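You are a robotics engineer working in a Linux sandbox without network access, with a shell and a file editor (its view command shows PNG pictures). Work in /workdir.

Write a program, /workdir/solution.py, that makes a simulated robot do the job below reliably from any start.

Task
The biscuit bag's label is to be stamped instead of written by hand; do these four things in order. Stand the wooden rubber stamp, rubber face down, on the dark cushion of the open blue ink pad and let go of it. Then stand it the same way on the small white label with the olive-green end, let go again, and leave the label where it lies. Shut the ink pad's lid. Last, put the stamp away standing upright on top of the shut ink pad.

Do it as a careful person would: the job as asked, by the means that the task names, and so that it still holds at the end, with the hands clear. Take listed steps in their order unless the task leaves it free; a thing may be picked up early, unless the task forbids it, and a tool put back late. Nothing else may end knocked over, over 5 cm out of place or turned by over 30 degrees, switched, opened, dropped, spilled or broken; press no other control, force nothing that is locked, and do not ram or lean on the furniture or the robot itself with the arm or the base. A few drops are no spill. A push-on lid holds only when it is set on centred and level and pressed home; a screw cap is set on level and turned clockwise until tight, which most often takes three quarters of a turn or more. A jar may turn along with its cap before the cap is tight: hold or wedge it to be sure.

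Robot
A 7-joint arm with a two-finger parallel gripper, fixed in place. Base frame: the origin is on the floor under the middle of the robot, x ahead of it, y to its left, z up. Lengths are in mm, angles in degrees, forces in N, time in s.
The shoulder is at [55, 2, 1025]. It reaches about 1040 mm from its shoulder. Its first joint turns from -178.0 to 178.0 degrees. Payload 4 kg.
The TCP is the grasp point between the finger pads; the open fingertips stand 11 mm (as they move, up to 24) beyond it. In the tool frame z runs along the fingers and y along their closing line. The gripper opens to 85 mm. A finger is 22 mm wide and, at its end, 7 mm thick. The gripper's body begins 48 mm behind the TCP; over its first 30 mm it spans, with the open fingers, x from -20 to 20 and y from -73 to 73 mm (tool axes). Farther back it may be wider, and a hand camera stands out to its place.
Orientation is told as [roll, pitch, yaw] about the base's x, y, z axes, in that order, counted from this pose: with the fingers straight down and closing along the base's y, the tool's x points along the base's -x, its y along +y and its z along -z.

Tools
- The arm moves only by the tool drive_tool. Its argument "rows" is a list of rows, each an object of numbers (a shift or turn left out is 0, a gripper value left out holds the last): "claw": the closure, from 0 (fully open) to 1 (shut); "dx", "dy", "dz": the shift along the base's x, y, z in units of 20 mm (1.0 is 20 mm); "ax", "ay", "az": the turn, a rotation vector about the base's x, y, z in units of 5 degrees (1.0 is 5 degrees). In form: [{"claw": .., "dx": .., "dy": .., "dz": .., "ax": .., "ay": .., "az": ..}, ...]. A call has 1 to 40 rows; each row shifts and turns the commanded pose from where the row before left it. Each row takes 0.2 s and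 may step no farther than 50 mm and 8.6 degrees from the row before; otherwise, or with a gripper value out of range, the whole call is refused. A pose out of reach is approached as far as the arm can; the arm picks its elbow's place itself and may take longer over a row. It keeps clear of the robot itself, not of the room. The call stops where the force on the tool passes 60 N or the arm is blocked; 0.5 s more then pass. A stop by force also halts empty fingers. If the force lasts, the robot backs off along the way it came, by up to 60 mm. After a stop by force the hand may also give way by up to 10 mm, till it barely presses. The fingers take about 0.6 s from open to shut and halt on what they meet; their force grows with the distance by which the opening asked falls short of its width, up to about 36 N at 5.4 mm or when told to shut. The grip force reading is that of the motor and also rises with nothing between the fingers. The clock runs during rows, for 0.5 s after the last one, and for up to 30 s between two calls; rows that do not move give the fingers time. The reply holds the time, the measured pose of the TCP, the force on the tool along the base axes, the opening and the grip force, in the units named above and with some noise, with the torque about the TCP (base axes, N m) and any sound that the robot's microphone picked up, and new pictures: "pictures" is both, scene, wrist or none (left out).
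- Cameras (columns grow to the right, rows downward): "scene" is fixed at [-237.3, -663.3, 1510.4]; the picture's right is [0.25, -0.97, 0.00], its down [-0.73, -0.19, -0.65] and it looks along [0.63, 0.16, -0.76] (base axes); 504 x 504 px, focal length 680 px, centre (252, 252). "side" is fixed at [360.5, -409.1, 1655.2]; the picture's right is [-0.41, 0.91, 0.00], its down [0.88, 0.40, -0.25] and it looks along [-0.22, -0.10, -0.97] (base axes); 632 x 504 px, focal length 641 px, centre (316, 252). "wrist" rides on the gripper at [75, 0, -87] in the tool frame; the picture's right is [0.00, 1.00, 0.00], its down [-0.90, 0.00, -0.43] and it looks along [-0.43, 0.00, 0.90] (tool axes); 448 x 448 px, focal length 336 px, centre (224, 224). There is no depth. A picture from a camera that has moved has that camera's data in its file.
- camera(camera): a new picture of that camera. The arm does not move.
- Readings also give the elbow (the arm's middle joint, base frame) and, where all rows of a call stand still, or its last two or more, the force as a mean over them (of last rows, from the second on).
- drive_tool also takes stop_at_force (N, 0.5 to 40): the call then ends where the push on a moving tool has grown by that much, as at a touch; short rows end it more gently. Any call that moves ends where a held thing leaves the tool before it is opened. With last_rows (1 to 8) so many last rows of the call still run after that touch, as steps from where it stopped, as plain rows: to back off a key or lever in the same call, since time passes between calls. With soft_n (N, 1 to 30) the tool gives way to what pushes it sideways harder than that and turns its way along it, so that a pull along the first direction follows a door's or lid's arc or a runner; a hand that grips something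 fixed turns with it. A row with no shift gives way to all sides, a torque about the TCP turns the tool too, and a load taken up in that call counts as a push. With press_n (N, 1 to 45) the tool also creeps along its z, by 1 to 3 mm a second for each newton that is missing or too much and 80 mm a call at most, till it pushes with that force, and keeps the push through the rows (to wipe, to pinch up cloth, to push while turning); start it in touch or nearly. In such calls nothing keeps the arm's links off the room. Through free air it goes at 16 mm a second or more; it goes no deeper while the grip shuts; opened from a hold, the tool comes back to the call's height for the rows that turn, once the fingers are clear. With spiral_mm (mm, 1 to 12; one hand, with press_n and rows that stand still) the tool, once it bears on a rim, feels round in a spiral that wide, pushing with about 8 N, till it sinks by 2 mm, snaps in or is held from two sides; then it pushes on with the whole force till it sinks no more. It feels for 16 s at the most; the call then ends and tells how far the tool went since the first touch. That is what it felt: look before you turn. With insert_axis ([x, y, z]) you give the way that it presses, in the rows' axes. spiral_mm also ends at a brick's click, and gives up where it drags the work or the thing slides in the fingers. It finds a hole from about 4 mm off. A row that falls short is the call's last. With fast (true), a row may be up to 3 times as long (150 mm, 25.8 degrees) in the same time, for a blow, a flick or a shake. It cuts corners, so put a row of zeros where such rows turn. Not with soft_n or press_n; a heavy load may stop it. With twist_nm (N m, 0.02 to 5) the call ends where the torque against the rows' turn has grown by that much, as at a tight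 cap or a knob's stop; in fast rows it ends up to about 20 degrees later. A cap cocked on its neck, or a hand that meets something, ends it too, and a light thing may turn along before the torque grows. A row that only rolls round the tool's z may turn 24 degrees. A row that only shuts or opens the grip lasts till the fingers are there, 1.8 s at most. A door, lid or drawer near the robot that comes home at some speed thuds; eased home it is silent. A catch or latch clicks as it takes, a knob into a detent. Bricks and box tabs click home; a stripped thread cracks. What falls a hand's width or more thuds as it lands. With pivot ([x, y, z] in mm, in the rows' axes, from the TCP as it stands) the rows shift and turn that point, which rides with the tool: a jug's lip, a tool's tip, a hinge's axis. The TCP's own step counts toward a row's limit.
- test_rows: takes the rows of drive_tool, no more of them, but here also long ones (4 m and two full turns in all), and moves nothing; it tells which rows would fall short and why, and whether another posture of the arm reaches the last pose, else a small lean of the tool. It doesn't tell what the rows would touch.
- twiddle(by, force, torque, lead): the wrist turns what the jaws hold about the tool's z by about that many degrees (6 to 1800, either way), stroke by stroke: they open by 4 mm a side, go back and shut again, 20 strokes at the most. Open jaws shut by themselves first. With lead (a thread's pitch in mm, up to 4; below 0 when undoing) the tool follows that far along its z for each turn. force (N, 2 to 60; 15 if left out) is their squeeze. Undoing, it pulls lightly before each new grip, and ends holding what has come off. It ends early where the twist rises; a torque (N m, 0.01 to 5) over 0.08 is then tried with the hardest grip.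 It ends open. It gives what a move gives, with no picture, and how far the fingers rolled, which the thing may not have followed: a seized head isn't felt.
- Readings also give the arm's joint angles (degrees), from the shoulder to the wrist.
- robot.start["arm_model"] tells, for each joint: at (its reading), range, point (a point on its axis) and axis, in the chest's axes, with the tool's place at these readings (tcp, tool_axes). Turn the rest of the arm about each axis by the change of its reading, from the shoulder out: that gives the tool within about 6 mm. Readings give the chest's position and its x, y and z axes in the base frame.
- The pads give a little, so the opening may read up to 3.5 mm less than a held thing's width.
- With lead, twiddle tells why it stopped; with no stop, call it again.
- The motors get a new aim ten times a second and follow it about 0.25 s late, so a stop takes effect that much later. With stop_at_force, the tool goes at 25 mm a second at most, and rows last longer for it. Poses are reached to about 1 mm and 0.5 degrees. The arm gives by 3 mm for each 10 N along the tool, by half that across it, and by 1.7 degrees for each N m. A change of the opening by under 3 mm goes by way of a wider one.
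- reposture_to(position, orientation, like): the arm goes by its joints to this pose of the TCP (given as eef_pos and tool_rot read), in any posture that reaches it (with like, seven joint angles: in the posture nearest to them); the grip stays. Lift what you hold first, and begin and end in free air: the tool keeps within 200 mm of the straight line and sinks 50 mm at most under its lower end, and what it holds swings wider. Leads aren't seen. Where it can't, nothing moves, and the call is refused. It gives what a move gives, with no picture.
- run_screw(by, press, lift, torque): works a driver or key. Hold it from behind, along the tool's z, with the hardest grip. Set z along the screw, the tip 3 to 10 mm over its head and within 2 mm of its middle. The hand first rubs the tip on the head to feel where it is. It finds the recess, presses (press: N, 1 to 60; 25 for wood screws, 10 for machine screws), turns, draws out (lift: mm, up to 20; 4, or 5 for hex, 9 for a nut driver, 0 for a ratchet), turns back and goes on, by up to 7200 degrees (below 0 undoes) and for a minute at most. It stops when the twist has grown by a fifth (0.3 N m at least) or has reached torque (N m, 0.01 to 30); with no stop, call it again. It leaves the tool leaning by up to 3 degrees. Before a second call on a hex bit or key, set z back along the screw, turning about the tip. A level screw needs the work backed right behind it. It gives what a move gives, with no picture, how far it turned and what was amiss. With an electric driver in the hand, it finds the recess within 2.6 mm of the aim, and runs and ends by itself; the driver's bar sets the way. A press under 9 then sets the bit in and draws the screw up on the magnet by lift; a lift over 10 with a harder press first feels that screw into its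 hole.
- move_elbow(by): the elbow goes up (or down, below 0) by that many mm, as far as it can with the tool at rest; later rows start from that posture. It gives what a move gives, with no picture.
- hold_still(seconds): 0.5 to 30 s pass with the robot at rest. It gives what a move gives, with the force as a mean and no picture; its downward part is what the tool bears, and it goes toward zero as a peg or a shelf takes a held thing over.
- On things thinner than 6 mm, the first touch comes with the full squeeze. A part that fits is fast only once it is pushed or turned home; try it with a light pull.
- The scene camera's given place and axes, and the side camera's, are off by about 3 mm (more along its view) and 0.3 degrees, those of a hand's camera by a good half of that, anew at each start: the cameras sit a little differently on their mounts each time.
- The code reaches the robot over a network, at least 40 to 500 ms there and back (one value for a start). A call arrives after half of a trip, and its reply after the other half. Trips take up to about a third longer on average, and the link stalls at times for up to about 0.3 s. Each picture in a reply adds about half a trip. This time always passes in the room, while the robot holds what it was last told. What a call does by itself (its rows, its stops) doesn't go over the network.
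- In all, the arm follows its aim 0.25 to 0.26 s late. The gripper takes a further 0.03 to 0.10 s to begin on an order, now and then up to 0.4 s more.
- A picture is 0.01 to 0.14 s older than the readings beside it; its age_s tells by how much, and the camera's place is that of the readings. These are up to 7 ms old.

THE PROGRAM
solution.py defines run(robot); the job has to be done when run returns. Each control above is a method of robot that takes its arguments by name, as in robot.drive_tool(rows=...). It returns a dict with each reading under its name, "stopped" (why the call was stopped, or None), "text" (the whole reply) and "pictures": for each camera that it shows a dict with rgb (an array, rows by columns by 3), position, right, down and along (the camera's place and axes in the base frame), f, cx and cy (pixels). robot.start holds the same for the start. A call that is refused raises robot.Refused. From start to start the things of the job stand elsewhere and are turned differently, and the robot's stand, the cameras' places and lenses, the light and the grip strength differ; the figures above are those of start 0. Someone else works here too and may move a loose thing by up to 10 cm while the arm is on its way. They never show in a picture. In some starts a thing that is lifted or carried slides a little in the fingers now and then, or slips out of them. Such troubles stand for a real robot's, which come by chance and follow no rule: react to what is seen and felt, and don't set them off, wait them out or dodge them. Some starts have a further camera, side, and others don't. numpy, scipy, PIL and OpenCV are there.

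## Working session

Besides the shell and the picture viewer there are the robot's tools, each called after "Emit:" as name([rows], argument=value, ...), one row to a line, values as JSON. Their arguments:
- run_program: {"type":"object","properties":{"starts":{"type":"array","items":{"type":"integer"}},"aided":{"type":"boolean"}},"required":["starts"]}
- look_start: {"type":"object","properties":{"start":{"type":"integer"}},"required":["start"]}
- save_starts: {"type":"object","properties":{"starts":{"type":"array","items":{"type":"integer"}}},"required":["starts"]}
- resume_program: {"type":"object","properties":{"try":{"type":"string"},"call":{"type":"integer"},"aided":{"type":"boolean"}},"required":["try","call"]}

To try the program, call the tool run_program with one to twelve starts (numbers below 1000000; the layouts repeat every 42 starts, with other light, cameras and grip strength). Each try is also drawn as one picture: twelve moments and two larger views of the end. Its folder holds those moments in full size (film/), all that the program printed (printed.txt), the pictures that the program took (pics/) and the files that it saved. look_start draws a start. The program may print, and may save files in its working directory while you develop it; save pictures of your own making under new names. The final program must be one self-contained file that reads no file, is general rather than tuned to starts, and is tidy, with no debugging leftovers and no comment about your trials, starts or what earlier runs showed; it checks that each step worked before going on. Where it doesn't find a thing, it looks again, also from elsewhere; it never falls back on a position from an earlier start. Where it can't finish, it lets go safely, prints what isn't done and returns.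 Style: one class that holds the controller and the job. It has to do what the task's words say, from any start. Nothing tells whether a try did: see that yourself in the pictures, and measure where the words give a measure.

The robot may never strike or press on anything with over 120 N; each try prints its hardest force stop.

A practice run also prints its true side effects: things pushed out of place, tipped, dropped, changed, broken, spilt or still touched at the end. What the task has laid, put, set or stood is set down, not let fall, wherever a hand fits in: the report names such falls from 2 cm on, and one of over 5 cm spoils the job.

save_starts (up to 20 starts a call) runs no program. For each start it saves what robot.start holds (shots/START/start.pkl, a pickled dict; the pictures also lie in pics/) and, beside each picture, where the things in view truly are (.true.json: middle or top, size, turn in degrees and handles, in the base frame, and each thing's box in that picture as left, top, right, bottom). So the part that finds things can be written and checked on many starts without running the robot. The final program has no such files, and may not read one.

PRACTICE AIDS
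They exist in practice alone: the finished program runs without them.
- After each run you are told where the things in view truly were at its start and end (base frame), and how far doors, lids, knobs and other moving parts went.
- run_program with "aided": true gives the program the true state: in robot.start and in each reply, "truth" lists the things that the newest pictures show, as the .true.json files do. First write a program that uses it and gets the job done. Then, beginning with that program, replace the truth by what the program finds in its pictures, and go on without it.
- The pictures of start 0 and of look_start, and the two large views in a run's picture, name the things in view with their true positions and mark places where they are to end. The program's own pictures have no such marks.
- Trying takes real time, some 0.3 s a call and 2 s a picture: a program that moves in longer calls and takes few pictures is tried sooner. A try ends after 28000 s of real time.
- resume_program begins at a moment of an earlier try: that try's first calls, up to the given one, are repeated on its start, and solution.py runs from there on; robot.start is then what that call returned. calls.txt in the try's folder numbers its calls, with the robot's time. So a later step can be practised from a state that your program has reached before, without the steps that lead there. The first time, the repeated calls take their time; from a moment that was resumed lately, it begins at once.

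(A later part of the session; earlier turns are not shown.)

```bash
cd /workdir; sed -n 1,480p dev/main.py
```

```text
"""Ink the rubber stamp, stand it on the label, shut the ink pad and put the stamp away on it.

Things are found by fitting their known shapes to colour outlines in the pictures. The same
pictures carve out the free space over the table, through which the moves are planned.
Poses are 4 x 4 matrices in the base frame; lengths are in mm and angles in degrees.
"""
import itertools
from types import SimpleNamespace

import cv2
import numpy as np
from scipy import ndimage, sparse
from scipy.optimize import least_squares, minimize
from scipy.sparse.csgraph import dijkstra
from scipy.spatial.transform import Rotation

UP = np.array([0.0, 0.0, 1.0])
DOWNWARD = np.diag([1.0, -1.0, -1.0, 1.0])  # fingers down, hand camera toward +x
READING_ZERO = np.diag([-1.0, 1.0, -1.0])  # tool axes at which tool_rot reads zero

KNOB = np.array([0.0, 0.0, 61.0])  # from the middle of the rubber face
KNOB_RADIUS = 15.7
BLOCK = (30.8, 13.8, 18.0)  # half length, half width, height
PAD = (55.0, 35.0, 8.0)  # half length, half width, height of the tray
CUSHION = (50.0, 30.0, 14.0)
HINGE = np.array([0.0, 36.3, 8.0])
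LID_LENGTH, LID_THICKNESS = 71.3, 7.5
LABEL = (23.0, 9.3)  # half length, half width
OLIVE_END = -9.5  # the label is olive up to here along its length

FULL_OPENING, OPENING, GRIPPED = 85.0, 58.0, 31.0
STAND_OFF = 60.0  # the hand comes and goes this far along its fingers
HOVER = 24.0  # the stamp is carried this far above what it leaves and arrives on
CELL, MAP_HEIGHT = 5.0, 150.0
LEANS = list(itertools.product((-30, -15, 0, 12, 24, 33, 41, 48), (-24, -12, 0, 12, 24)))
DEPTHS = np.array([[7.0 if abs(side) > 20 else 1.0] for _, side in LEANS])  # to spare the neck
HEADING_STEP = 10
HEADINGS = np.arange(0, 360, HEADING_STEP)
NUDGE = 160.0  # a thing that someone has moved lies within this of where it was seen
ATTEMPTS = 8


def score_of(entry):
    return entry[0]


def wrap(angle, period=360.0):
    return (angle + period / 2) % period - period / 2


def unit(vector):
    return vector / (np.linalg.norm(vector, axis=-1, keepdims=True) + 1e-9)


def bearing(vector):
    return np.degrees(np.arctan2(vector[..., 1], vector[..., 0]))


def shift(offset):
    pose = np.eye(4)
    pose[:3, 3] = offset
    return pose


def turn(x=0.0, y=0.0, z=0.0):
    """The turn by a rotation vector."""
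    pose = np.eye(4)
    pose[:3, :3] = cv2.Rodrigues(np.radians([x, y, z]))[0]
    return pose


def turn_between(start, end):
    return Rotation.from_matrix(end[:3, :3] @ start[:3, :3].T).as_rotvec(degrees=True)


def moved(pose, points):
    """Points carried by one pose or by a stack of poses."""
    if np.ndim(points) == 1:
        return pose[..., :3, :3] @ points + pose[..., :3, 3]
    return points @ np.swapaxes(pose[..., :3, :3], -1, -2) + pose[..., None, :3, 3]


def grid(*axes):
    return np.array(list(itertools.product(*axes)), float)


def filled(corners, spacing):
    """Points on the faces of the box that spans the corners."""
    low, high = corners.min(0), corners.max(0)
    points = grid(*(np.linspace(a, b, int(np.ceil((b - a) / spacing)) + 1)
                    for a, b in zip(low, high)))
    return points[((points == low) | (points == high)).any(1)]


def ring(radius, height):
    angles = np.radians(np.arange(0, 360, 15))
    return np.c_[radius * np.cos(angles), radius * np.sin(angles), np.full(len(angles), height)]


def disc(radius):
    return cv2.getStructuringElement(cv2.MORPH_ELLIPSE, (2 * int(round(radius)) + 1,) * 2)


def grown(mask, radius):
    return cv2.dilate(mask.astype(np.uint8), disc(radius)) > 0


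class StampJob:
    """The controller and the job. A step that cannot be done raises RuntimeError."""

    def __init__(self, robot):
        self.robot = robot
        self.reading = robot.start
        self.command = self.tool_pose()
        model = robot.start["arm_model"]
        joints = np.array(model["point"])
        self.shoulder = joints[1] + robot.start["chest position"]
        self.upper_arm = np.linalg.norm(joints[3] - joints[1])
        self.forearm = np.linalg.norm(joints[5] - joints[3])
        self.hand_length = np.linalg.norm(np.array(model["tcp"]) - joints[5])
        self.views = {}  # the newest view of each camera
        self.uncarved = []  # views not yet entered in the map
        self.map = None
        self.squint = 0.0  # how far the hand camera's given place is off along the closing line
        self.table = self.command[2, 3] - 220  # a first guess, until the ink pad gives its height
        self.table_measured = False
        self.pad = self.lid = None  # pose of the tray, angle of its lid
        self.label = None
        self.stamp = None  # its pose while it is not held
        self.held = None  # its pose in the tool frame while it is held
        self.gripped = None  # and that pose as the fingers closed
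        self.bumps = []  # poses on the way to which the hand met something
        self.take_in(robot.start)
        eye = self.views["wrist"]
        self.eye = shift(eye.origin)  # the hand camera in the tool frame
        self.eye[:3, :3] = eye.axes.T
        self.eye = np.linalg.inv(self.command) @ self.eye
        self.attitudes = np.array([[turn(z=heading) @ turn(x=side, y=-pitch) @ DOWNWARD
                                    for pitch, side in LEANS] for heading in HEADINGS])
        self.mild_attitudes = self.attitudes[:, [abs(side) < 20 for _, side in LEANS]].reshape(-1, 4, 4)

    # ------------------------------------------------------------------ shapes

    @staticmethod
    def hand_boxes(opening):
        """Boxes round the fingers, their links, the palm, the cameras and the wrist."""
        half = opening / 2
        tip = np.sqrt(57.0 ** 2 - (half - 4.8) ** 2) - 32.8
        boxes = []
        for side in (-1, 1):
            boxes += [grid((-11, 11), (side * half, side * (half + 8)), (tip - 38, tip)),
                      grid((-15, 15), (side * half, side * (half + 18)), (tip - 55, tip - 37)),
                      grid((-20, 20), (side * half, side * (half + 33)), (-70, tip - 48)),
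                      grid((-20, 20), (side * 6, side * max(half + 33, 58)), (-100, -62))]
        return boxes + [grid((-38, 38), (-42, 42), (-140, -78)),
                        grid((-60, -38), (-20, 20), (-120, -80)),
                        grid((62, 108), (-17, 17), (-122, -80)),
                        grid((38, 90), (-47, 47), (-170, -130)),
                        grid((-45, 45), (-45, 45), (-230, -140))]

    def hand_points(self, opening, spacing=16.0):
        return np.vstack([filled(box, spacing) for box in self.hand_boxes(opening)])

    @staticmethod
    def stamp_points(spacing):
        length, width, height = BLOCK
        return np.vstack([
            filled(grid((-length, length), (-width, width), (0, height)), spacing),
            filled(grid((-8, 8), (-8, 8), (height, 45)), spacing),
            filled(grid((-14, 14), (-14, 14), (45, KNOB[2] + KNOB_RADIUS)), spacing)])

    @staticmethod
    def stamp_parts(pose, view):
        """The convex parts that make up the stamp's wooden outline in this view."""
        length, width, top = BLOCK
        bottom, edge = 3.5, 1.5
        ends, sides = (edge - length, length - edge), (edge - width, width - edge)
        block = np.vstack([grid((-length, length), sides, (bottom + edge, top - edge)),
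                           grid(ends, (-width, width), (bottom + edge, top - edge)),
                           grid(ends, sides, (bottom, top))])
        waist = ring(6.6, 34.5)
        centre = moved(pose, KNOB)
        sight = view.origin - centre
        across = unit(np.cross(sight, view.axes[0]))
        radius = KNOB_RADIUS / np.sqrt(1 - min(KNOB_RADIUS ** 2 / (sight @ sight), 0.5))
        rim = centre + ring(radius, 0)[:, :2] @ [across, np.cross(unit(sight), across)]
        return [moved(pose, block), moved(pose, np.vstack([ring(8.5, top), waist])),
                np.vstack([moved(pose, waist), rim])]

    @staticmethod
    def pad_boxes(pose, lid):
        """The tray, the cushion and the lid, each as a pose and a box."""
        tray, cushion = (grid((-x, x), (-y, y), (0, z)) for x, y, z in (PAD, CUSHION))
        cover = grid((-PAD[0], PAD[0]), (-LID_LENGTH, PAD[1] - HINGE[1]), (0, LID_THICKNESS))
        return [(pose, tray), (pose, cushion), (pose @ shift(HINGE) @ turn(x=-lid), cover)]

    def pad_parts(self, pose, lid):
        return [moved(place, box) for place, box in self.pad_boxes(pose, lid)]

    # ---------------------------------------------------------------- pictures

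    def take_in(self, reply):
        if "eef_pos" in reply:
            self.reading = reply
        for name, picture in (reply.get("pictures") or {}).items():
            self.views[name] = self.make_view(name, picture)
            self.uncarved.append(self.views[name])

    def make_view(self, name, picture):
        """A picture as colour measures that depend little on the light, with its camera."""
        rgb = cv2.GaussianBlur(picture["rgb"].astype(np.float32), (0, 0), 0.7) + 5
        value = rgb.mean(2)
        bright = value >= np.median(value)
        red, blue = (np.log(rgb[..., channel] / rgb[..., 1]) for channel in (0, 2))
        red, blue = red - np.median(red[bright]), blue - np.median(blue[bright])
        view = SimpleNamespace(
            name=name, shape=value.shape, origin=np.array(picture["position"], float),
            axes=np.array([picture["right"], picture["down"], picture["along"]], float),
            f=picture["f"], centre=np.array([picture["cx"], picture["cy"]]) - 0.5,
            value=value / np.percentile(value, 75), red=red, yellow=red / 2 - blue,
            hue=red / 2 + blue,
            wood=np.minimum(np.minimum(red - blue, 4 * red), -2.4 * blue - 1.2 * red + 0.2) - 0.3,
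            blue=np.minimum(blue - red, 1.5 * blue) - 0.22)
        if name == "wrist":
            view.origin -= self.squint * self.tool_pose()[:3, 1]
        view.warmth = rgb[..., 1] * (np.exp(red) - np.exp(blue))  # mixes evenly across an edge
        view.robot = self.robot_mask(view)
        view.cushion = (view.blue > 0) & (-red < 0.27 * blue)
        view.dark = (view.value < 0.3) & (view.blue < 0) & (view.wood < 0)
        return view

    def robot_mask(self, view):
        """Where the robot's own body stands in the view."""
        tool = self.tool_pose()
        parts = [moved(tool, box) for box in self.hand_boxes(max(self.reading["width"], 0.0))]
        if view.name == "wrist":
            return grown(self.silhouette(view, parts[:9]), 5)
        joints = [self.shoulder - 280 * UP, self.shoulder, np.array(self.reading["elbow"]),
                  moved(tool, -self.hand_length * UP), moved(tool, -170 * UP)]
        ball = 68 * unit(grid(*[(-1, 0, 1)] * 3))
        parts += [np.vstack([a + ball, b + ball]) for a, b in zip(joints, joints[1:])]
        return grown(self.silhouette(view, parts), 4)

    @staticmethod
    def project(view, points):
        local = (points - view.origin) @ view.axes.T
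        return view.centre + view.f * local[..., :2] / np.maximum(local[..., 2:], 1.0)

    @staticmethod
    def sight_line(view, pixel):
        """The way through a pixel, scaled to a unit step in depth."""
        return np.append((pixel - view.centre) / view.f, 1.0) @ view.axes

    def on_level(self, view, pixel, height):
        """Where the pixel's line of sight meets a level, if that is near the robot."""
        way = self.sight_line(view, pixel)
        if way[2] > -0.1 or view.origin[2] < height + 20:
            return None
        point = view.origin + way * (height - view.origin[2]) / way[2]
        return point if np.linalg.norm(point - self.shoulder) < 1200 else None

    @staticmethod
    def scale(view, point):
        """Pixels to the mm at a point."""
        return view.f / max((point - view.origin) @ view.axes[2], 20.0)

    def silhouette(self, view, parts):
        mask = np.zeros(view.shape, np.uint8)
        for part in parts:
            corners = np.clip(self.project(view, part), -8000, 8000)
            cv2.fillConvexPoly(mask, cv2.convexHull(np.round(corners).astype(np.int32)), 1)
        return mask > 0

    def distance_outside(self, view, parts, pixels):
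        """How far pixels lie outside the outline of the convex parts."""
        distances = []
        for part in parts:
            corners = self.project(view, part)
            hull = corners[cv2.convexHull(corners.astype(np.float32), returnPoints=False)[:, 0]]
            normals = unit(np.diff(hull, axis=0, append=hull[:1]))[:, ::-1] * [1, -1]
            distances.append((pixels @ normals.T - (normals * hull).sum(1)).max(1))
        return np.min(distances, 0)

    @staticmethod
    def patches(view, measure, least):
        """The patches of a colour as masks, the largest first."""
        mask = (measure > 0) & ~(view.robot & (view.value < 0.12))
        mask = cv2.morphologyEx(mask.astype(np.uint8), cv2.MORPH_OPEN, np.ones((2, 2))) > 0
        labels, count = ndimage.label(grown(mask, 4 if view.name == "wrist" else 1))
        sizes = np.bincount(labels[mask], minlength=count + 1)
        return [(labels == i) & (measure > 0) for i in np.argsort(-sizes)[:6] if sizes[i] >= least]

    @staticmethod
    def trace(view, measure, contrast, mask, covered):
        """A patch with the free, sharp stretches of its outline, or None if too little shows.
        The outline is drawn to where the contrast falls most steeply."""
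        field = np.where(grown(mask, 1), measure, -0.2).astype(np.float32)
        fine = cv2.resize(field, None, fx=3, fy=3, interpolation=cv2.INTER_LINEAR) > 0
        fine = cv2.morphologyEx(fine.astype(np.uint8), cv2.MORPH_CLOSE, disc(4))
        contours, _ = cv2.findContours(fine, cv2.RETR_EXTERNAL, cv2.CHAIN_APPROX_NONE)
        if not contours:
            return None
        pixels = (np.vstack(contours)[:, 0] - 1) / 3
        along = np.vstack([np.roll(line, 6, 0) - np.roll(line, -6, 0) for line in contours])[:, 0]
        outward, reach = unit(along[:, ::-1] * [1, -1]), np.arange(-3.5, 3.6, 0.5)
        across = pixels + reach[:, None, None] * outward
        profile = ndimage.map_coordinates(contrast, across.T[::-1], order=1, mode="nearest")
        fall = np.maximum(-np.gradient(profile, axis=1), 0.01)
        pixels = pixels + np.average(0 * fall + reach, 1, fall ** 3)[:, None] * outward
        unsure = grown(covered, 2)
        unsure[:2] = unsure[-2:] = unsure[:, :2] = unsure[:, -2:] = True
        free = ~ndimage.map_coordinates(unsure, pixels.T[::-1], order=0, mode="nearest")
        pixels = pixels[free & (fall.max(1) > 0.3 * np.percentile(fall.max(1), 75))]
        if len(pixels) < 45:
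            return None
        solid = cv2.drawContours(np.zeros_like(fine), contours, -1, 1, cv2.FILLED)[1::3, 1::3] > 0
        core = solid & (measure >= 0.5 * np.percentile(measure[mask], 70))  # not a tinted shadow
        return SimpleNamespace(view=view, mask=solid, core=core, clear=~covered, cushion=None,
                               pixels=pixels[::max(2, len(pixels) // 250)],
                               middles=[np.argwhere(part).mean(0)[::-1] for part in (core, solid)])

    def overlap(self, patch, parts):
        """From 0 to 1, how well a shape and a patch agree where nothing covers them."""
        shape = self.silhouette(patch.view, parts) & patch.clear
        core = patch.core & patch.clear
        agreed = np.count_nonzero(shape & patch.mask)
        if patch.cushion is not None:
            _, cushion, lid = parts
            expected = self.silhouette(patch.view, [cushion[1::2]])
            if (patch.view.origin - lid[0]) @ (lid[1] - lid[0]) > 0:  # the lid's outside shows
                expected &= ~self.silhouette(patch.view, [lid])
            agreed -= 0.4 * np.count_nonzero(expected & ~patch.cushion & core)
            agreed -= 0.1 * np.count_nonzero(~expected & patch.cushion & core)
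        return agreed / max(np.count_nonzero(shape | core), 1)

    def shown(self, patch, parts):
        """The share of a shape that lies in the picture with nothing in front of it."""
        points = np.vstack([(part[:, None] + part[None]).reshape(-1, 3)[::5] / 2 for part in parts])
        column, row = np.round(self.project(patch.view, points)).T
        return ndimage.map_coordinates(patch.clear.astype(np.uint8), [row, column], order=0).mean()

    def fit(self, patch, parts_of, guess, spread):
        """Fit a shape's numbers to a patch. Stray outline counts little, least inside it."""
        guess, spread = np.array(guess, float), np.array(spread, float)

        def misfit(numbers, give):
            outside = self.distance_outside(patch.view, parts_of(numbers), patch.pixels) / give
            inward = -np.sqrt(np.log1p(outside ** 2))
            outward = 1.5 * np.sqrt(np.log1p(outside ** 2 / 2.25))
            return np.r_[give * np.where(outside < 0, inward, outward),
                         3 * (numbers - guess) / spread]

        numbers = guess
        for give in (6.0, 1.0):
            numbers = numbers + least_squares(
                lambda step: misfit(numbers + step - 10, give), np.full(len(guess), 10.0),
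                diff_step=1e-3, max_nfev=15, ftol=1e-3).x - 10
        return self.overlap(patch, parts_of(numbers)), numbers

    def best_fit(self, patch, parts_of, guesses, spread, keep):
        """Centre each guess, whose first two numbers are x and y, and fit the likeliest ones."""
        def centred(guess, middle):
            parts = parts_of(guess)
            shape = self.silhouette(patch.view, parts) & patch.clear
            moments = cv2.moments(shape.astype(np.uint8))
            own = np.array([moments["m10"], moments["m01"]]) / max(moments["m00"], 1)
            level = np.vstack(parts)[:, 2].mean()
            start, end = (self.on_level(patch.view, pixel, level) for pixel in (own, middle))
            if not shape.any() or start is None or end is None:
                return 0.0, guess
            guess = np.r_[guess[:2] + (end - start)[:2], guess[2:]]
            return self.overlap(patch, parts_of(guess)), guess

        middles = patch.middles[:1 if np.linalg.norm(np.subtract(*patch.middles)) < 3 else 2]
        ranked = sorted((max((centred(np.array(guess, float), middle) for middle in middles),
                             key=score_of) for guess in guesses), key=score_of, reverse=True)
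        fits = [self.fit(patch, parts_of, guess, spread)
                for score, guess in ranked[:keep] if score > 0.35]
        best = max(fits, key=score_of, default=(0.0, None))
        if 0.65 < best[0] < 0.94:
            best = max(best, self.fit(patch, parts_of, best[1], spread), key=score_of)
        return best

    # ---------------------------------------------------------- finding things

    def pad_cover(self, view):
        """What may hide the pad's outline: the robot, the stamp and dark things."""
        cover = view.robot | grown(view.wood > 0, 3)
        stamp = self.stamp if self.held is None else self.tool_pose() @ self.held
        if stamp is not None:
            cover |= grown(self.silhouette(view, self.stamp_parts(stamp, view)), 5)
        solid = cv2.morphologyEx(view.dark.astype(np.uint8), cv2.MORPH_OPEN, disc(4))
        return cover | (solid > 0)

    def spot_pad(self, view):
        """Each ink pad that the view may show. Where it still lies as known, only that one."""
        def parts_of(numbers):
            x, y, z, yaw, lid = numbers
            return self.pad_parts(shift((x, y, z)) @ turn(z=yaw), max(lid, -2))

        def patch_of(mask):
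            patch = self.trace(view, view.blue, -view.warmth, mask, cover)
            if patch is not None:
                patch.cushion = view.cushion
            return patch

        def sighting(patch, score, numbers):
            return SimpleNamespace(score=score, shown=self.shown(patch, parts_of(numbers)),
                                   pose=shift(numbers[:3]) @ turn(z=numbers[3]),
                                   lid=max(numbers[4], 0.0))

        found, cover, masks = [], self.pad_cover(view), self.patches(view, view.blue, 120)
        spread = (200, 200, 0.05 if self.table_measured else 50, 90, 3 if self.lid is None else 20)
        if self.pad is not None:
            known = (*self.pad[:2, 3], self.table, bearing(self.pad[:3, 0]), self.lid)
            outline = self.silhouette(view, parts_of(known))
            pieces = [mask for mask in masks if outline[mask].mean() > 0.2]
            patch = patch_of(np.any(pieces, 0)) if pieces else None
            if patch is not None:
                found.append(sighting(patch, *self.fit(patch, parts_of, known, spread)))
                if found[0].score > 0.88:
                    return found
        for patch in filter(None, map(patch_of, masks[:3])):
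            place = self.on_level(view, patch.middles[0], self.table + 20)
            if place is None or np.count_nonzero(patch.mask) < 1500 * self.scale(view, place) ** 2:
                continue
            lids = (115,) if self.lid is None else (0, 50, 85, 115)
            guesses = [(*place[:2], self.table, yaw, lid)
                       for yaw in range(0, 360, 15) for lid in lids]
            score, numbers = self.best_fit(patch, parts_of, guesses, spread, 4)
            if numbers is not None:
                found.append(sighting(patch, score, numbers))
                if self.pad is not None:  # a change has to show plainly
                    found[-1].score -= 0.02 + 0.3 * max(0.7 - found[-1].shown, 0)
        return [entry for entry in found if entry.score > 0.65]

    def level_under(self, point):
        """The height of what a thing rests on at this place."""
        if self.pad is not None:
            x, y, _ = np.abs(moved(np.linalg.inv(self.pad), point))
            if x < PAD[0] and y < PAD[1]:
                return self.table + (CUSHION[2] if self.lid > 45 else HINGE[2] + LID_THICKNESS)
        return self.table

    def stamp_patch(self, view, mask):
        solid = cv2.morphologyEx(view.dark.astype(np.uint8), cv2.MORPH_OPEN, disc(6)) > 0
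        cover = view.robot if view.name == "wrist" else (view.robot | solid) & ~grown(mask, 2)
        return self.trace(view, view.wood, view.warmth, mask, cover)

    def spot_stamp(self, view):
        """Each stamp that the view may show, standing or fallen over, with a score."""
        rests = [np.eye(4), shift((0, 40, 14.5)) @ turn(x=89), shift((-40, 0, 30)) @ turn(y=104)]
        found = []
        for mask in self.patches(view, view.wood, 60):
            patch = self.stamp_patch(view, mask)
            place = patch and self.on_level(view, patch.middles[0], self.table + 30)
            if place is None:
                continue
            area = np.count_nonzero(mask) / self.scale(view, place) ** 2
            hue = np.median(view.red[mask] / (view.yellow - view.red / 2)[mask])
            if not (500 < area < 5000 and 0.5 < hue < 1.0):  # biscuits are yellower
                continue
            fits, levels = [], {self.level_under(point) for point in place + ring(35, 0)}
            for rest, level in itertools.product(rests, levels):
                def pose_of(numbers):
                    return shift((*numbers[:2], level)) @ turn(z=numbers[2]) @ rest

                standing = rest is rests[0]
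                if not standing and any(score > 0.93 for score, _ in fits):
                    break
                guesses = [(*place[:2], yaw) for yaw in range(0, 180 if standing else 360, 20)]
                score, numbers = self.best_fit(
                    patch, lambda n: self.stamp_parts(pose_of(n), view), guesses, (99, 99, 99), 2)
                if numbers is not None:
                    afloat = self.level_under(np.append(numbers[:2], level)) != level
                    fits.append((score + 0.02 * standing - 0.1 * afloat, pose_of(numbers)))
            score, pose = max(fits, key=score_of, default=(0.0, None))
            if view.name == "wrist" and score > 0.5:  # it may lean a little, or rest on something
                score, pose = self.fit_loose(patch, pose, (15, 15, 0.3), (2, 2, 10))
                if score < 0.88:
```

```bash
cd /workdir; sed -n 480,930p dev/main.py
```

```text
                if score < 0.88:
                    loose = self.fit_loose(patch, pose, (15, 15, 15), (25, 25, 25))
                    score, pose = loose if loose[0] > score + 0.05 else (score, pose)
            if score > (0.75 if view.name == "wrist" else 0.6):
                shown = self.shown(patch, self.stamp_parts(pose, view))
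                found.append(SimpleNamespace(score=score, shown=shown, pose=pose))
        return found

    def fit_loose(self, patch, pose, slide, swing):
        """Fit the stamp with its knob free to shift and its body free to turn about the knob."""
        centre = moved(pose, KNOB)

        def pose_of(numbers):
            return shift(centre + numbers[:3]) @ turn(*numbers[3:]) @ shift(-centre) @ pose

        score, numbers = self.fit(patch, lambda n: self.stamp_parts(pose_of(n), patch.view),
                                  np.zeros(6), slide + swing)
        return score, pose_of(numbers)

    def see_held(self):
        """Measure in the newest hand picture how far the stamp has slid or swung in the fingers."""
        view, tool = self.views["wrist"], self.tool_pose()
        near = grown(self.silhouette(view, self.stamp_parts(tool @ self.held, view)), 6)
        masks = [mask for mask in self.patches(view, view.wood, 150) if (mask & near).any()]
        patch = self.stamp_patch(view, np.any(masks, 0)) if masks else None
        if patch is None:
            return
        pose = tool @ self.gripped
        centre = moved(pose, KNOB)
        score, best = self.fit_loose(patch, pose, (1.5, 1.5, 2), (3, 3, 3))
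        guesses = [tool @ self.held, *(shift(-drop * UP) @ pose for drop in (8, 16, 26))]
        guesses += [shift(centre) @ turn(*(axis * angle)) @ shift(-centre) @ pose
                    for angle in (-25, 25, -55, 55) for axis in (tool[:3, 1], pose[:3, 2])]
        for guess in guesses:
            if score < 0.92:
                other = self.fit_loose(patch, guess, (4, 4, 4), (12, 12, 12))
                if other[0] > score + 0.03:
                    score, best = other
        if score > 0.7:
            self.held = np.linalg.inv(tool) @ best

    def spot_label(self, view):
        """Each label that the view may show, matched as a pattern of yellowness on the table."""
        spots = grid(np.arange(-31, 32, 1.5), np.arange(-17, 18, 1.5), [0])
        cover = view.robot | grown(view.dark | (view.blue > 0) | (view.wood > -0.1), 2)
        if self.held is not None:
            parts = self.stamp_parts(self.tool_pose() @ self.held, view)
            cover |= grown(self.silhouette(view, parts), 5)
        clear = (~cover).astype(np.float32)
        middle = self.on_level(view, view.centre, self.table)
        size = self.scale(view, middle) if middle is not None else 1.0

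        def smooth(width):
            return (cv2.GaussianBlur(view.yellow * clear, (0, 0), width)
                    / (cv2.GaussianBlur(clear, (0, 0), width) + 0.05))

        response = (smooth(2.5 * size) - smooth(16 * size)) * clear
        peaks = np.argwhere((response == ndimage.maximum_filter(response, int(24 * size) + 1))
                            & (response > 0.035))
        places = [self.on_level(view, peak[::-1], self.table)
                  for peak in sorted(peaks, key=lambda peak: -response[tuple(peak)])]
        found = []
        for place in [place for place in places if place is not None][:10]:
            blur = max(0.8, 0.9 / self.scale(view, place))

            def band(along, low, high):
                return (np.tanh((along - low) / blur) - np.tanh((along - high) / blur)) / 2

            pattern = band(spots[:, 1], -LABEL[1], LABEL[1]) * (
                0.09 * band(spots[:, 0], -LABEL[0], LABEL[0])
                + 0.14 * band(spots[:, 0], -LABEL[0], OLIVE_END))

            def pose_of(numbers):
                return shift((*numbers[:2], self.table)) @ turn(z=numbers[2])

            def match(numbers):
                at = self.project(view, moved(pose_of(numbers), spots))[:, ::-1].T
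                weight = ndimage.map_coordinates(clear, at, order=1) + 1e-6
                seen = ndimage.map_coordinates(view.yellow, at, order=1)
                shown = np.average(weight, weights=pattern > 0.04)
                (own, both), (_, other) = np.cov(pattern, seen, aweights=weight) + 1e-9
                gain = both / own
                return (both / np.sqrt(own * other) - max(0.7 - shown, 0)
                        - max(0.6 - gain, 0) - max(gain - 1.6, 0))

            from_olive = np.array([(LABEL[0] - OLIVE_END) / 2, 0, 0])
            guess = max((np.append((place + moved(turn(z=yaw), from_olive))[:2], yaw)
                         for yaw in range(0, 360, 15)), key=match)
            if match(guess) > 0.35:
                best = minimize(lambda numbers: -match(numbers), guess, method="Nelder-Mead",
                                options={"initial_simplex": guess + 3 * np.eye(4, 3),
                                         "xatol": 0.1, "fatol": 1e-3})
                if -best.fun > 0.85:
                    found.append(SimpleNamespace(score=-best.fun, shown=1.0, pose=pose_of(best.x)))
        return found

    def spot(self, thing, cameras):
        """What the newest pictures of these cameras may show of a thing, the likeliest first."""
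        spotter = {"pad": self.spot_pad, "stamp": self.spot_stamp, "label": self.spot_label}[thing]
        found = [sighting for name in cameras if name in self.views
                 for sighting in spotter(self.views[name])]
        known = getattr(self, thing)
        for entry in found:
            entry.strayed = 0.0 if known is None else np.linalg.norm((entry.pose - known)[:2, 3])
        return sorted(found, key=lambda entry: max(0.7 - entry.shown, 0) - entry.score
                      + 0.1 * (entry.strayed > NUDGE))

    def see(self, thing, shown=0.35):
        """Take a thing's pose from the newest hand picture, if that shows it well."""
        least = 0.9 if thing == "label" else 0.8 if self.table_measured else 0.92
        for sighting in self.spot(thing, ["wrist"]):
            near = np.linalg.norm(sighting.pose[:3, 3] - self.views["wrist"].origin) < 480
            if near and sighting.shown >= shown and sighting.score > least:
                self.adopt(thing, sighting)
                return True
        return False

    def adopt(self, thing, sighting):
        setattr(self, thing, sighting.pose)
        if thing == "pad":
            self.lid = sighting.lid
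            self.table, self.table_measured = sighting.pose[2, 3], True

    def has_moved(self, thing):
        """Ask the fixed cameras. If they show the thing elsewhere, that becomes its pose."""
        sightings = [entry for entry in self.spot(thing, self.fixed_pictures())
                     if entry.score > 0.8 and entry.shown > 0.5 and entry.strayed < NUDGE]
        if not sightings or any(entry.strayed < 20 for entry in sightings):
            return False
        self.adopt(thing, sightings[0])
        return True

    def fixed_pictures(self):
        names = [name for name in self.views if name != "wrist"]
        for name in names:
            self.take_in(self.robot.camera(camera=name))
        return names

    def search_points(self, thing):
        """Places to look at, in rings round where the thing or the work was last seen."""
        known = [pose for pose in (getattr(self, thing), self.stamp, self.pad) if pose is not None]
        scene = self.views["scene"]
        middle = known[0][:3, 3] if known else self.on_level(scene, scene.centre, self.table)
        middle = np.append((self.command[:3, 3] if middle is None else middle)[:2], self.table)
        points = [middle] + [moved(shift(middle) @ turn(z=angle), np.array([radius, 0.0, 0.0]))
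                             for radius, step in ((150, 90), (360, 45))
                             for angle in range(0, 360, step)]
        return [p for p in points if 330 < np.linalg.norm((p - self.shoulder)[:2]) < 950]

    def find(self, thing, fresh=False):
        """Find a thing in any picture, else search for it, and measure it from close by."""
        points, visited = self.search_points(thing), []
        if fresh:
            self.fixed_pictures()
        for _ in range(len(points) + 6):
            leads = [sighting.pose for sighting in self.spot(thing, list(self.views))
                     if all(np.linalg.norm(sighting.pose[:2, 3] - p[:2]) > 40 for p in visited)]
            if leads:
                visited.append(leads[0][:3, 3])
                if not self.table_measured:
                    self.table = np.clip(leads[0][2, 3], self.table - 60, self.table + 60)
                self.look_at(leads[0][:3, 3], 330 if self.map is None else 280)
            elif points:
                self.look_at(points.pop(0), 400)
            else:
                break
            if self.see(thing, shown=0.85):
                return
            self.fixed_pictures()
        raise RuntimeError(f"the {thing} was not found")

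    def look_at(self, point, distance, slant=(0.0, 0.0)):
        """Point the hand camera at a place, from as nearly the given slant as is easy."""
        poses = self.mild_attitudes.copy()
        aim = moved(self.eye, distance * unit(np.array([0.0, -0.1, 1.0])))
        poses[:, :3, 3] = point - poses[:, :3, :3] @ aim
        sights = unit(point - moved(poses, self.eye[:3, 3]))
        body = self.hand_points(FULL_OPENING)
        floor = self.table + (MAP_HEIGHT + 35 if self.table_measured else 200)
        if self.map is None:
            poses[:, :3, 3] -= sights * (np.maximum(floor - poses[:, 2, 3], 0)
                                         / -sights[:, 2])[:, None]
        cost = (self.strain(poses) + self.crowding(poses, body, 40) + self.effort(poses)
                + (np.linalg.norm(sights[:, :2] - slant, axis=1) / 0.25) ** 2
                + 12 * poses[:, 2, 1] ** 2)
        if np.isfinite(cost.min()) and self.travel(poses[cost.argmin()], FULL_OPENING):
            return
        self.take_in(self.robot.camera(camera="wrist"))

    # -------------------------------------------------------------- free space

    def open_map(self):
        places = np.array([moved(self.pad, HINGE / 2), self.stamp[:3, 3], self.label[:3, 3]])
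        low = np.append(places.min(0)[:2] - 330, self.table + 2 * CELL)
        high = np.append(places.max(0)[:2] + 330, self.table + MAP_HEIGHT)
        shape = np.ceil((high - low) / CELL).astype(int)
        self.map = SimpleNamespace(low=low, shape=shape, distance=None, free=np.zeros(shape, bool),
                                   suspect=np.zeros(shape, bool), viewed=np.zeros(shape, bool))
        self.map.inland = self.chart_table(places)

    def chart_table(self, places):
        """For each column of the map, how far it lies within the bare table top. That is told
        from the floor and from flat clutter by the hue round the pad, the stamp and the label."""
        size = self.map.shape[:2]
        spots = self.map.low + CELL * grid(range(size[0]), range(size[1]), [-2])
        apart = np.linalg.norm(spots[:, None] - places, axis=-1)
        near, votes = apart.min(1) < 90, np.zeros(len(spots))
        for view in self.uncarved:
            at = self.project(view, spots).T[::-1]
            plain = ndimage.map_coordinates(self.clutter_masks(view)[1], at, order=0)
            hue = ndimage.map_coordinates(cv2.GaussianBlur(view.hue, (0, 0), 2), at, order=0)
            if np.count_nonzero(plain & near) > 200:
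                votes += plain * np.sign(hue - np.median(hue[plain & near]) + 0.06)
        bare = ((votes > 0) | (apart < (85, 42, 35)).any(1)).reshape(size)
        bare = ndimage.binary_closing(ndimage.binary_opening(bare), iterations=2)
        return CELL * (ndimage.distance_transform_edt(bare) - ndimage.distance_transform_edt(~bare))

    def edge_cost(self, points):
        """A cost for bringing the stamp near the end of the bare table or past it."""
        cells = ((points - self.map.low)[..., :2] / CELL).T
        inland = ndimage.map_coordinates(self.map.inland, cells, order=1, mode="nearest")
        return np.minimum((np.maximum(75 - inland, 0) / 22) ** 2, 25)

    def clutter_masks(self, view):
        """The pixels that show dark, red or thin blue clutter, and those that show none."""
        middle = self.on_level(view, view.centre, self.table + 40)
        size = self.scale(view, middle) if middle is not None else 0.7
        slack = 5  # for the error in the camera's given place
        if view.name == "wrist":
            size, slack = view.f / max(view.origin[2] - self.table - 40, 60), 3
        blue = cv2.morphologyEx((view.blue > 0).astype(np.uint8), cv2.MORPH_CLOSE, disc(2 * size))
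        pad = cv2.morphologyEx(blue, cv2.MORPH_OPEN, disc(13 * size))
        known = grown(pad, 9 * size) | grown((view.wood > 0) & (view.red < 0.45), 6 * size)
        odd = ((view.dark | (view.blue > 0) | (view.red > 0.45)) & ~known & ~view.robot)
        odd = cv2.morphologyEx(odd.astype(np.uint8), cv2.MORPH_CLOSE, disc(5 * size))
        for contour in cv2.findContours(odd, cv2.RETR_EXTERNAL, cv2.CHAIN_APPROX_SIMPLE)[0]:
            if max(cv2.boundingRect(contour)[2:]) < 220 * size:
                cv2.fillConvexPoly(odd, cv2.convexHull(contour), 1)
        odd = grown(odd, slack)
        regions = ndimage.label(~odd & ~known & ~view.robot)[0]
        wide = np.bincount(regions.ravel()) > 0.07 * regions.size  # a pocket may be seen through mesh
        return odd & ~view.robot, wide[regions] & (regions > 0)

    def update_map(self):
        """Carve out what the new pictures see through. What is left and stands on the table
        is clutter; so is all that no camera has had in view."""
        room = self.map
        for view in self.uncarved:
            cells = np.argwhere(~room.free)
            column, row = np.round(self.project(view, room.low + CELL * cells)).astype(int).T
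            inside = (row >= 0) & (row < view.shape[0]) & (column >= 0) & (column < view.shape[1])
            at, cells = (row[inside], column[inside]), tuple(cells[inside].T)
            odd, plain = self.clutter_masks(view)
            room.free[cells] = plain[at]
            room.suspect[cells] |= odd[at]
            room.viewed[cells] |= ~view.robot[at]
        self.uncarved = []
        taken = [(self.pad, grid(range(-64, 65, 3), range(-44, 86 if self.lid > 100 else 46, 3), [0]))]
        if self.stamp is not None:
            taken.append((self.stamp, grid(range(-36, 37, 3), range(-21, 22, 3), [0])))
        for pose, footprint in taken:  # where these stand there is no other clutter
            cells = np.round((moved(pose, footprint) - room.low) / CELL).astype(int)
            room.free[tuple(np.clip(cells, 0, room.shape - 1)[:, :2].T)] = True
        solid = ~room.free & (room.suspect | ~room.viewed)
        solid[..., 0] = ndimage.binary_opening(solid[..., 0], np.ones((2, 2)))
        for layer in range(1, room.shape[2]):
            below = solid[..., layer - 1]
            solid[..., layer] &= ndimage.binary_dilation(below) if layer % 2 else below
        rind = solid & ~ndimage.binary_erosion(solid, border_value=1)  # most often still air
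        room.distance = CELL * (ndimage.distance_transform_edt(~solid) + rind / 2)

    def clearance(self, points, skip=()):
        """How far points are from the table, the clutter, the ink pad and the resting stamp."""
        height = points[..., 2] - self.table
        if self.map is None:
            return height - MAP_HEIGHT
        if self.uncarved:
            self.update_map()
        cells = np.clip(np.round((points - self.map.low) / CELL), 0, self.map.shape - 1)
        gap = self.map.distance[tuple(np.moveaxis(cells.astype(np.int32), -1, 0))]
        gap = np.hypot(gap, np.maximum(height - MAP_HEIGHT, 0))
        if "table" not in skip:
            gap = np.minimum(gap, height)
        boxes = [] if "pad" in skip else self.pad_boxes(self.pad, self.lid)
        if "stamp" not in skip and self.stamp is not None:
            length, width, top = BLOCK
            boxes += [(self.stamp, grid((-length, length), (-width, width), (0, top))),
                      (self.stamp, grid((-16, 16), (-16, 16), (top, KNOB[2] + KNOB_RADIUS)))]
        for pose, box in boxes:
            corners = moved(pose, box)
            near = ((points > corners.min(0) - 45) & (points < corners.max(0) + 45)).all(-1)
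            local = moved(np.linalg.inv(pose), points[near])
            outside = np.maximum(np.maximum(box.min(0) - local, local - box.max(0)), 0)
            gap[near] = np.minimum(gap[near], np.linalg.norm(outside, axis=-1))
        return gap

    def crowding(self, poses, body, margin, skip=()):
        """A cost for coming within the margin of anything; infinite at a touch."""
        gap = self.clearance(moved(poses, body), skip).min(-1)
        cost = 8 * (np.maximum(margin - gap, 0) / margin) ** 2 + 20 * (gap < 4)
        return np.where(gap < 2, np.inf, cost)

    # ----------------------------------------------------------------- the arm

    def tool_pose(self):
        pose = shift(self.reading["eef_pos"])
        angles = Rotation.from_euler("xyz", self.reading["tool_rot"], degrees=True)
        pose[:3, :3] = angles.as_matrix() @ READING_ZERO
        return pose

    def wrist_of(self, poses):
        return moved(poses, -self.hand_length * UP) - self.shoulder

    def roll_of(self, poses):
        """The hand's heading from its natural one, with the camera away from the robot."""
        across, along = poses[..., :3, 0], poses[..., :3, 2]
        level = across + (UP - along) * across[..., 2:] / (along[..., 2:] - 1)
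        return wrap(bearing(level) - bearing(self.wrist_of(poses)))

    def present_roll(self):
        last_joint = self.reading["joint angles"][6]
        return last_joint + wrap(self.roll_of(self.command) - last_joint)

    def strain(self, poses):
        """A cost for nearing the arm's limits, with the elbow up; infinite beyond them."""
        wrist = self.wrist_of(poses)
        span = np.linalg.norm(wrist, axis=-1)
        way = unit(wrist)
        cosine = np.clip((self.forearm ** 2 + span ** 2 - self.upper_arm ** 2)
                         / (2 * self.forearm * span), -1, 1)[..., None]
        forearm = way * cosine - unit(UP - way * way[..., 2:]) * np.sqrt(1 - cosine ** 2)
        along = poses[..., :3, 2]
        bend = np.degrees(np.arccos(np.clip((forearm * along).sum(-1), -1, 1)))
        hinge = unit(np.cross(along, forearm))
        twist = np.degrees(np.arccos(np.clip((hinge * poses[..., :3, 1]).sum(-1), -1, 1)))
        twist = np.maximum(twist, np.abs(self.roll_of(poses)))
        slack = self.upper_arm + self.forearm - span
        cost = sum(np.maximum(excess, 0) ** 2 for excess in (
            (55 - slack) / 30, (bend - 90) / 15, (28 - bend) / 12, (twist - 110) / 35))
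        return np.where((slack < 12) | (span < 300) | (bend > 112) | (twist > 162), np.inf, cost)

    def effort(self, poses):
        """A small cost for rolling the hand far from where it is."""
        return np.abs(self.roll_of(poses) - self.present_roll()) / 250

    def sweep(self, start, goal, start_roll):
        """A function that gives the poses at fractions of the way, and the angle turned.
        The hand rolls the way that keeps its last joint off its stops."""
        bearings = [bearing(self.wrist_of(pose)) for pose in (start, goal)]
        headings = np.array([bearings[0] + start_roll, bearings[0] + self.roll_of(goal)
                             + wrap(bearings[1] - bearings[0])])
        leans = np.array([turn_between(DOWNWARD, turn(z=-heading) @ pose)
                          for heading, pose in zip(headings, (start, goal))])

        def poses_at(fractions):
            return np.array([
                shift(mix @ [start[:3, 3], goal[:3, 3]]) @ turn(z=mix @ headings)
                @ turn(*(mix @ leans)) @ DOWNWARD for mix in np.c_[1 - fractions, fractions]])

        return poses_at, abs(headings[1] - headings[0]) + np.linalg.norm(leans[1] - leans[0])

    def straight(self, goal, step):
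        poses_at, angle = self.sweep(self.command, goal, self.present_roll())
        length = np.linalg.norm(goal[:3, 3] - self.command[:3, 3])
        count = int(np.ceil(max(length / step, angle / 5, 1)))
        return poses_at(np.arange(1, count + 1) / count)

    def route(self, goal, body, carrying):
        """Poses that lead to the goal round or over all that is in the way, or None."""
        poses_at, angle = self.sweep(self.command, goal, self.present_roll())
        way = goal[:3, 3] - self.command[:3, 3]
        count = int(np.ceil(max(np.linalg.norm(way) / 20, angle / 10, 1)))
        line = poses_at(np.arange(count + 1) / count)
        heading = bearing(way if np.hypot(*way[:2]) > 10 else self.wrist_of(goal))
        sideways, lifts = np.arange(-140, 141, 20), np.arange(0, 211, 14)
        offsets = moved(turn(z=heading), grid([0], sideways, lifts))
        gap, strain = np.zeros((2, count + 1, len(offsets)))
        for i, pose in enumerate(line):
            points = moved(pose, body)
            points = points[points[:, 2] < max(self.table + MAP_HEIGHT, points[:, 2].min()) + 40]
            gap[i] = self.clearance(points + offsets[:, None]).min(1)
            strain[i] = self.strain(np.array([shift(offset) @ pose for offset in offsets]))
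        first = len(sideways) // 2 * len(lifts)
        last = first + count * len(offsets)
        least = min(8, gap.flat[first], gap.flat[last]) - 2
        margin = 30 if carrying else 40
        cost = (1 + 30 * (np.maximum(margin - gap, 0) / margin) ** 2 + np.minimum(strain, 30)
                + 1000 * (gap < least)).ravel()
        places = (line[:, None, :3, 3] + offsets).reshape(-1, 3)
        if carrying:
            cost += np.tile(offsets[:, 2] / 30, count + 1) + self.edge_cost(places)
        nodes = np.arange(len(cost)).reshape(count + 1, len(sideways), len(lifts))
        around = np.pad(nodes, 1, constant_values=-1)
        pairs = np.hstack([[nodes.ravel(), np.roll(around, move, (0, 1, 2))[1:-1, 1:-1, 1:-1].ravel()]
                           for move in itertools.product((-1, 0), (-1, 0, 1), (-1, 0, 1))])
        a, b = pairs[:, (pairs[1] >= 0) & (pairs[0] != pairs[1])]
        lengths = np.hypot(np.linalg.norm(places[a] - places[b], axis=1),
                           (b // len(offsets) - a // len(offsets)) * 2 * angle / count) + 1
        graph = sparse.csr_matrix((lengths * (cost[a] + cost[b]), (a, b)), (len(cost),) * 2)
        before = dijkstra(graph, indices=first, return_predecessors=True)[1]
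        path = [last]
        while path[-1] != first:
            path.append(before[path[-1]])
        path = np.array(path[::-1])
        if gap.flat[path].min() < least:
            return None
        marks = np.c_[path // len(offsets) / count, offsets[path % len(offsets)]]
        marks[1:-1] = (marks[:-2] + 2 * marks[1:-1] + marks[2:]) / 4
        steps = np.diff(marks, axis=0)
        pace, spin = (14, 5) if carrying else (28, 7)
        rows = np.r_[0, np.cumsum(np.maximum(
            np.linalg.norm(steps[:, :1] * way + steps[:, 1:], axis=1) / pace,
            steps[:, 0] * angle / spin) + 1e-6)]
        speeds = np.r_[0.3, 0.65, np.ones(max(int(np.ceil(rows[-1])) - 1, 0)), 0.65, 0.3]
        ticks = np.cumsum(speeds) / speeds.sum() * rows[-1]
        marks = np.array([np.interp(ticks, rows, column) for column in marks.T]).T
        poses = poses_at(marks[:, 0])
        poses[:, :3, 3] += marks[:, 1:]
        return poses

    def drive(self, poses, opening=None, picture=False, **options):
        """Run through the poses and come to rest. Gives the reason if the arm was stopped."""
        chain = [self.command, *poses, poses[-1]]
        rows = [dict(zip(("dx", "dy", "dz", "ax", "ay", "az"),
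                         map(float, np.r_[(b - a)[:3, 3] / 20, turn_between(a, b) / 5])))
                for a, b in zip(chain, chain[1:])]
        if opening is not None:
            rows[0]["claw"] = 1 - opening / FULL_OPENING
        stopped = None
        while rows and not stopped:
            batch, rows = rows[:40], rows[40:]
            shown = {"pictures": "wrist"} if picture and not rows else {}
            reply = self.robot.drive_tool(rows=batch, **options, **shown)
            self.take_in(reply)
            stopped = reply["stopped"]
        astray = np.linalg.norm(self.tool_pose()[:3, 3] - chain[-1][:3, 3]) > 4
        self.command = self.tool_pose() if stopped or astray else chain[-1]
        if picture and (stopped or rows):
            self.take_in(self.robot.camera(camera="wrist"))
        return stopped

    def grip(self, opening):
        self.drive([self.command] * 2, opening)

    def arrived(self, goal):
        return (np.linalg.norm(self.tool_pose()[:3, 3] - goal[:3, 3]) < 5
                and np.linalg.norm(turn_between(self.tool_pose(), goal)) < 4)

    def travel(self, goal, opening=None):
        """Go to the goal through free space and take a hand picture there."""
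        carrying = self.held is not None
```

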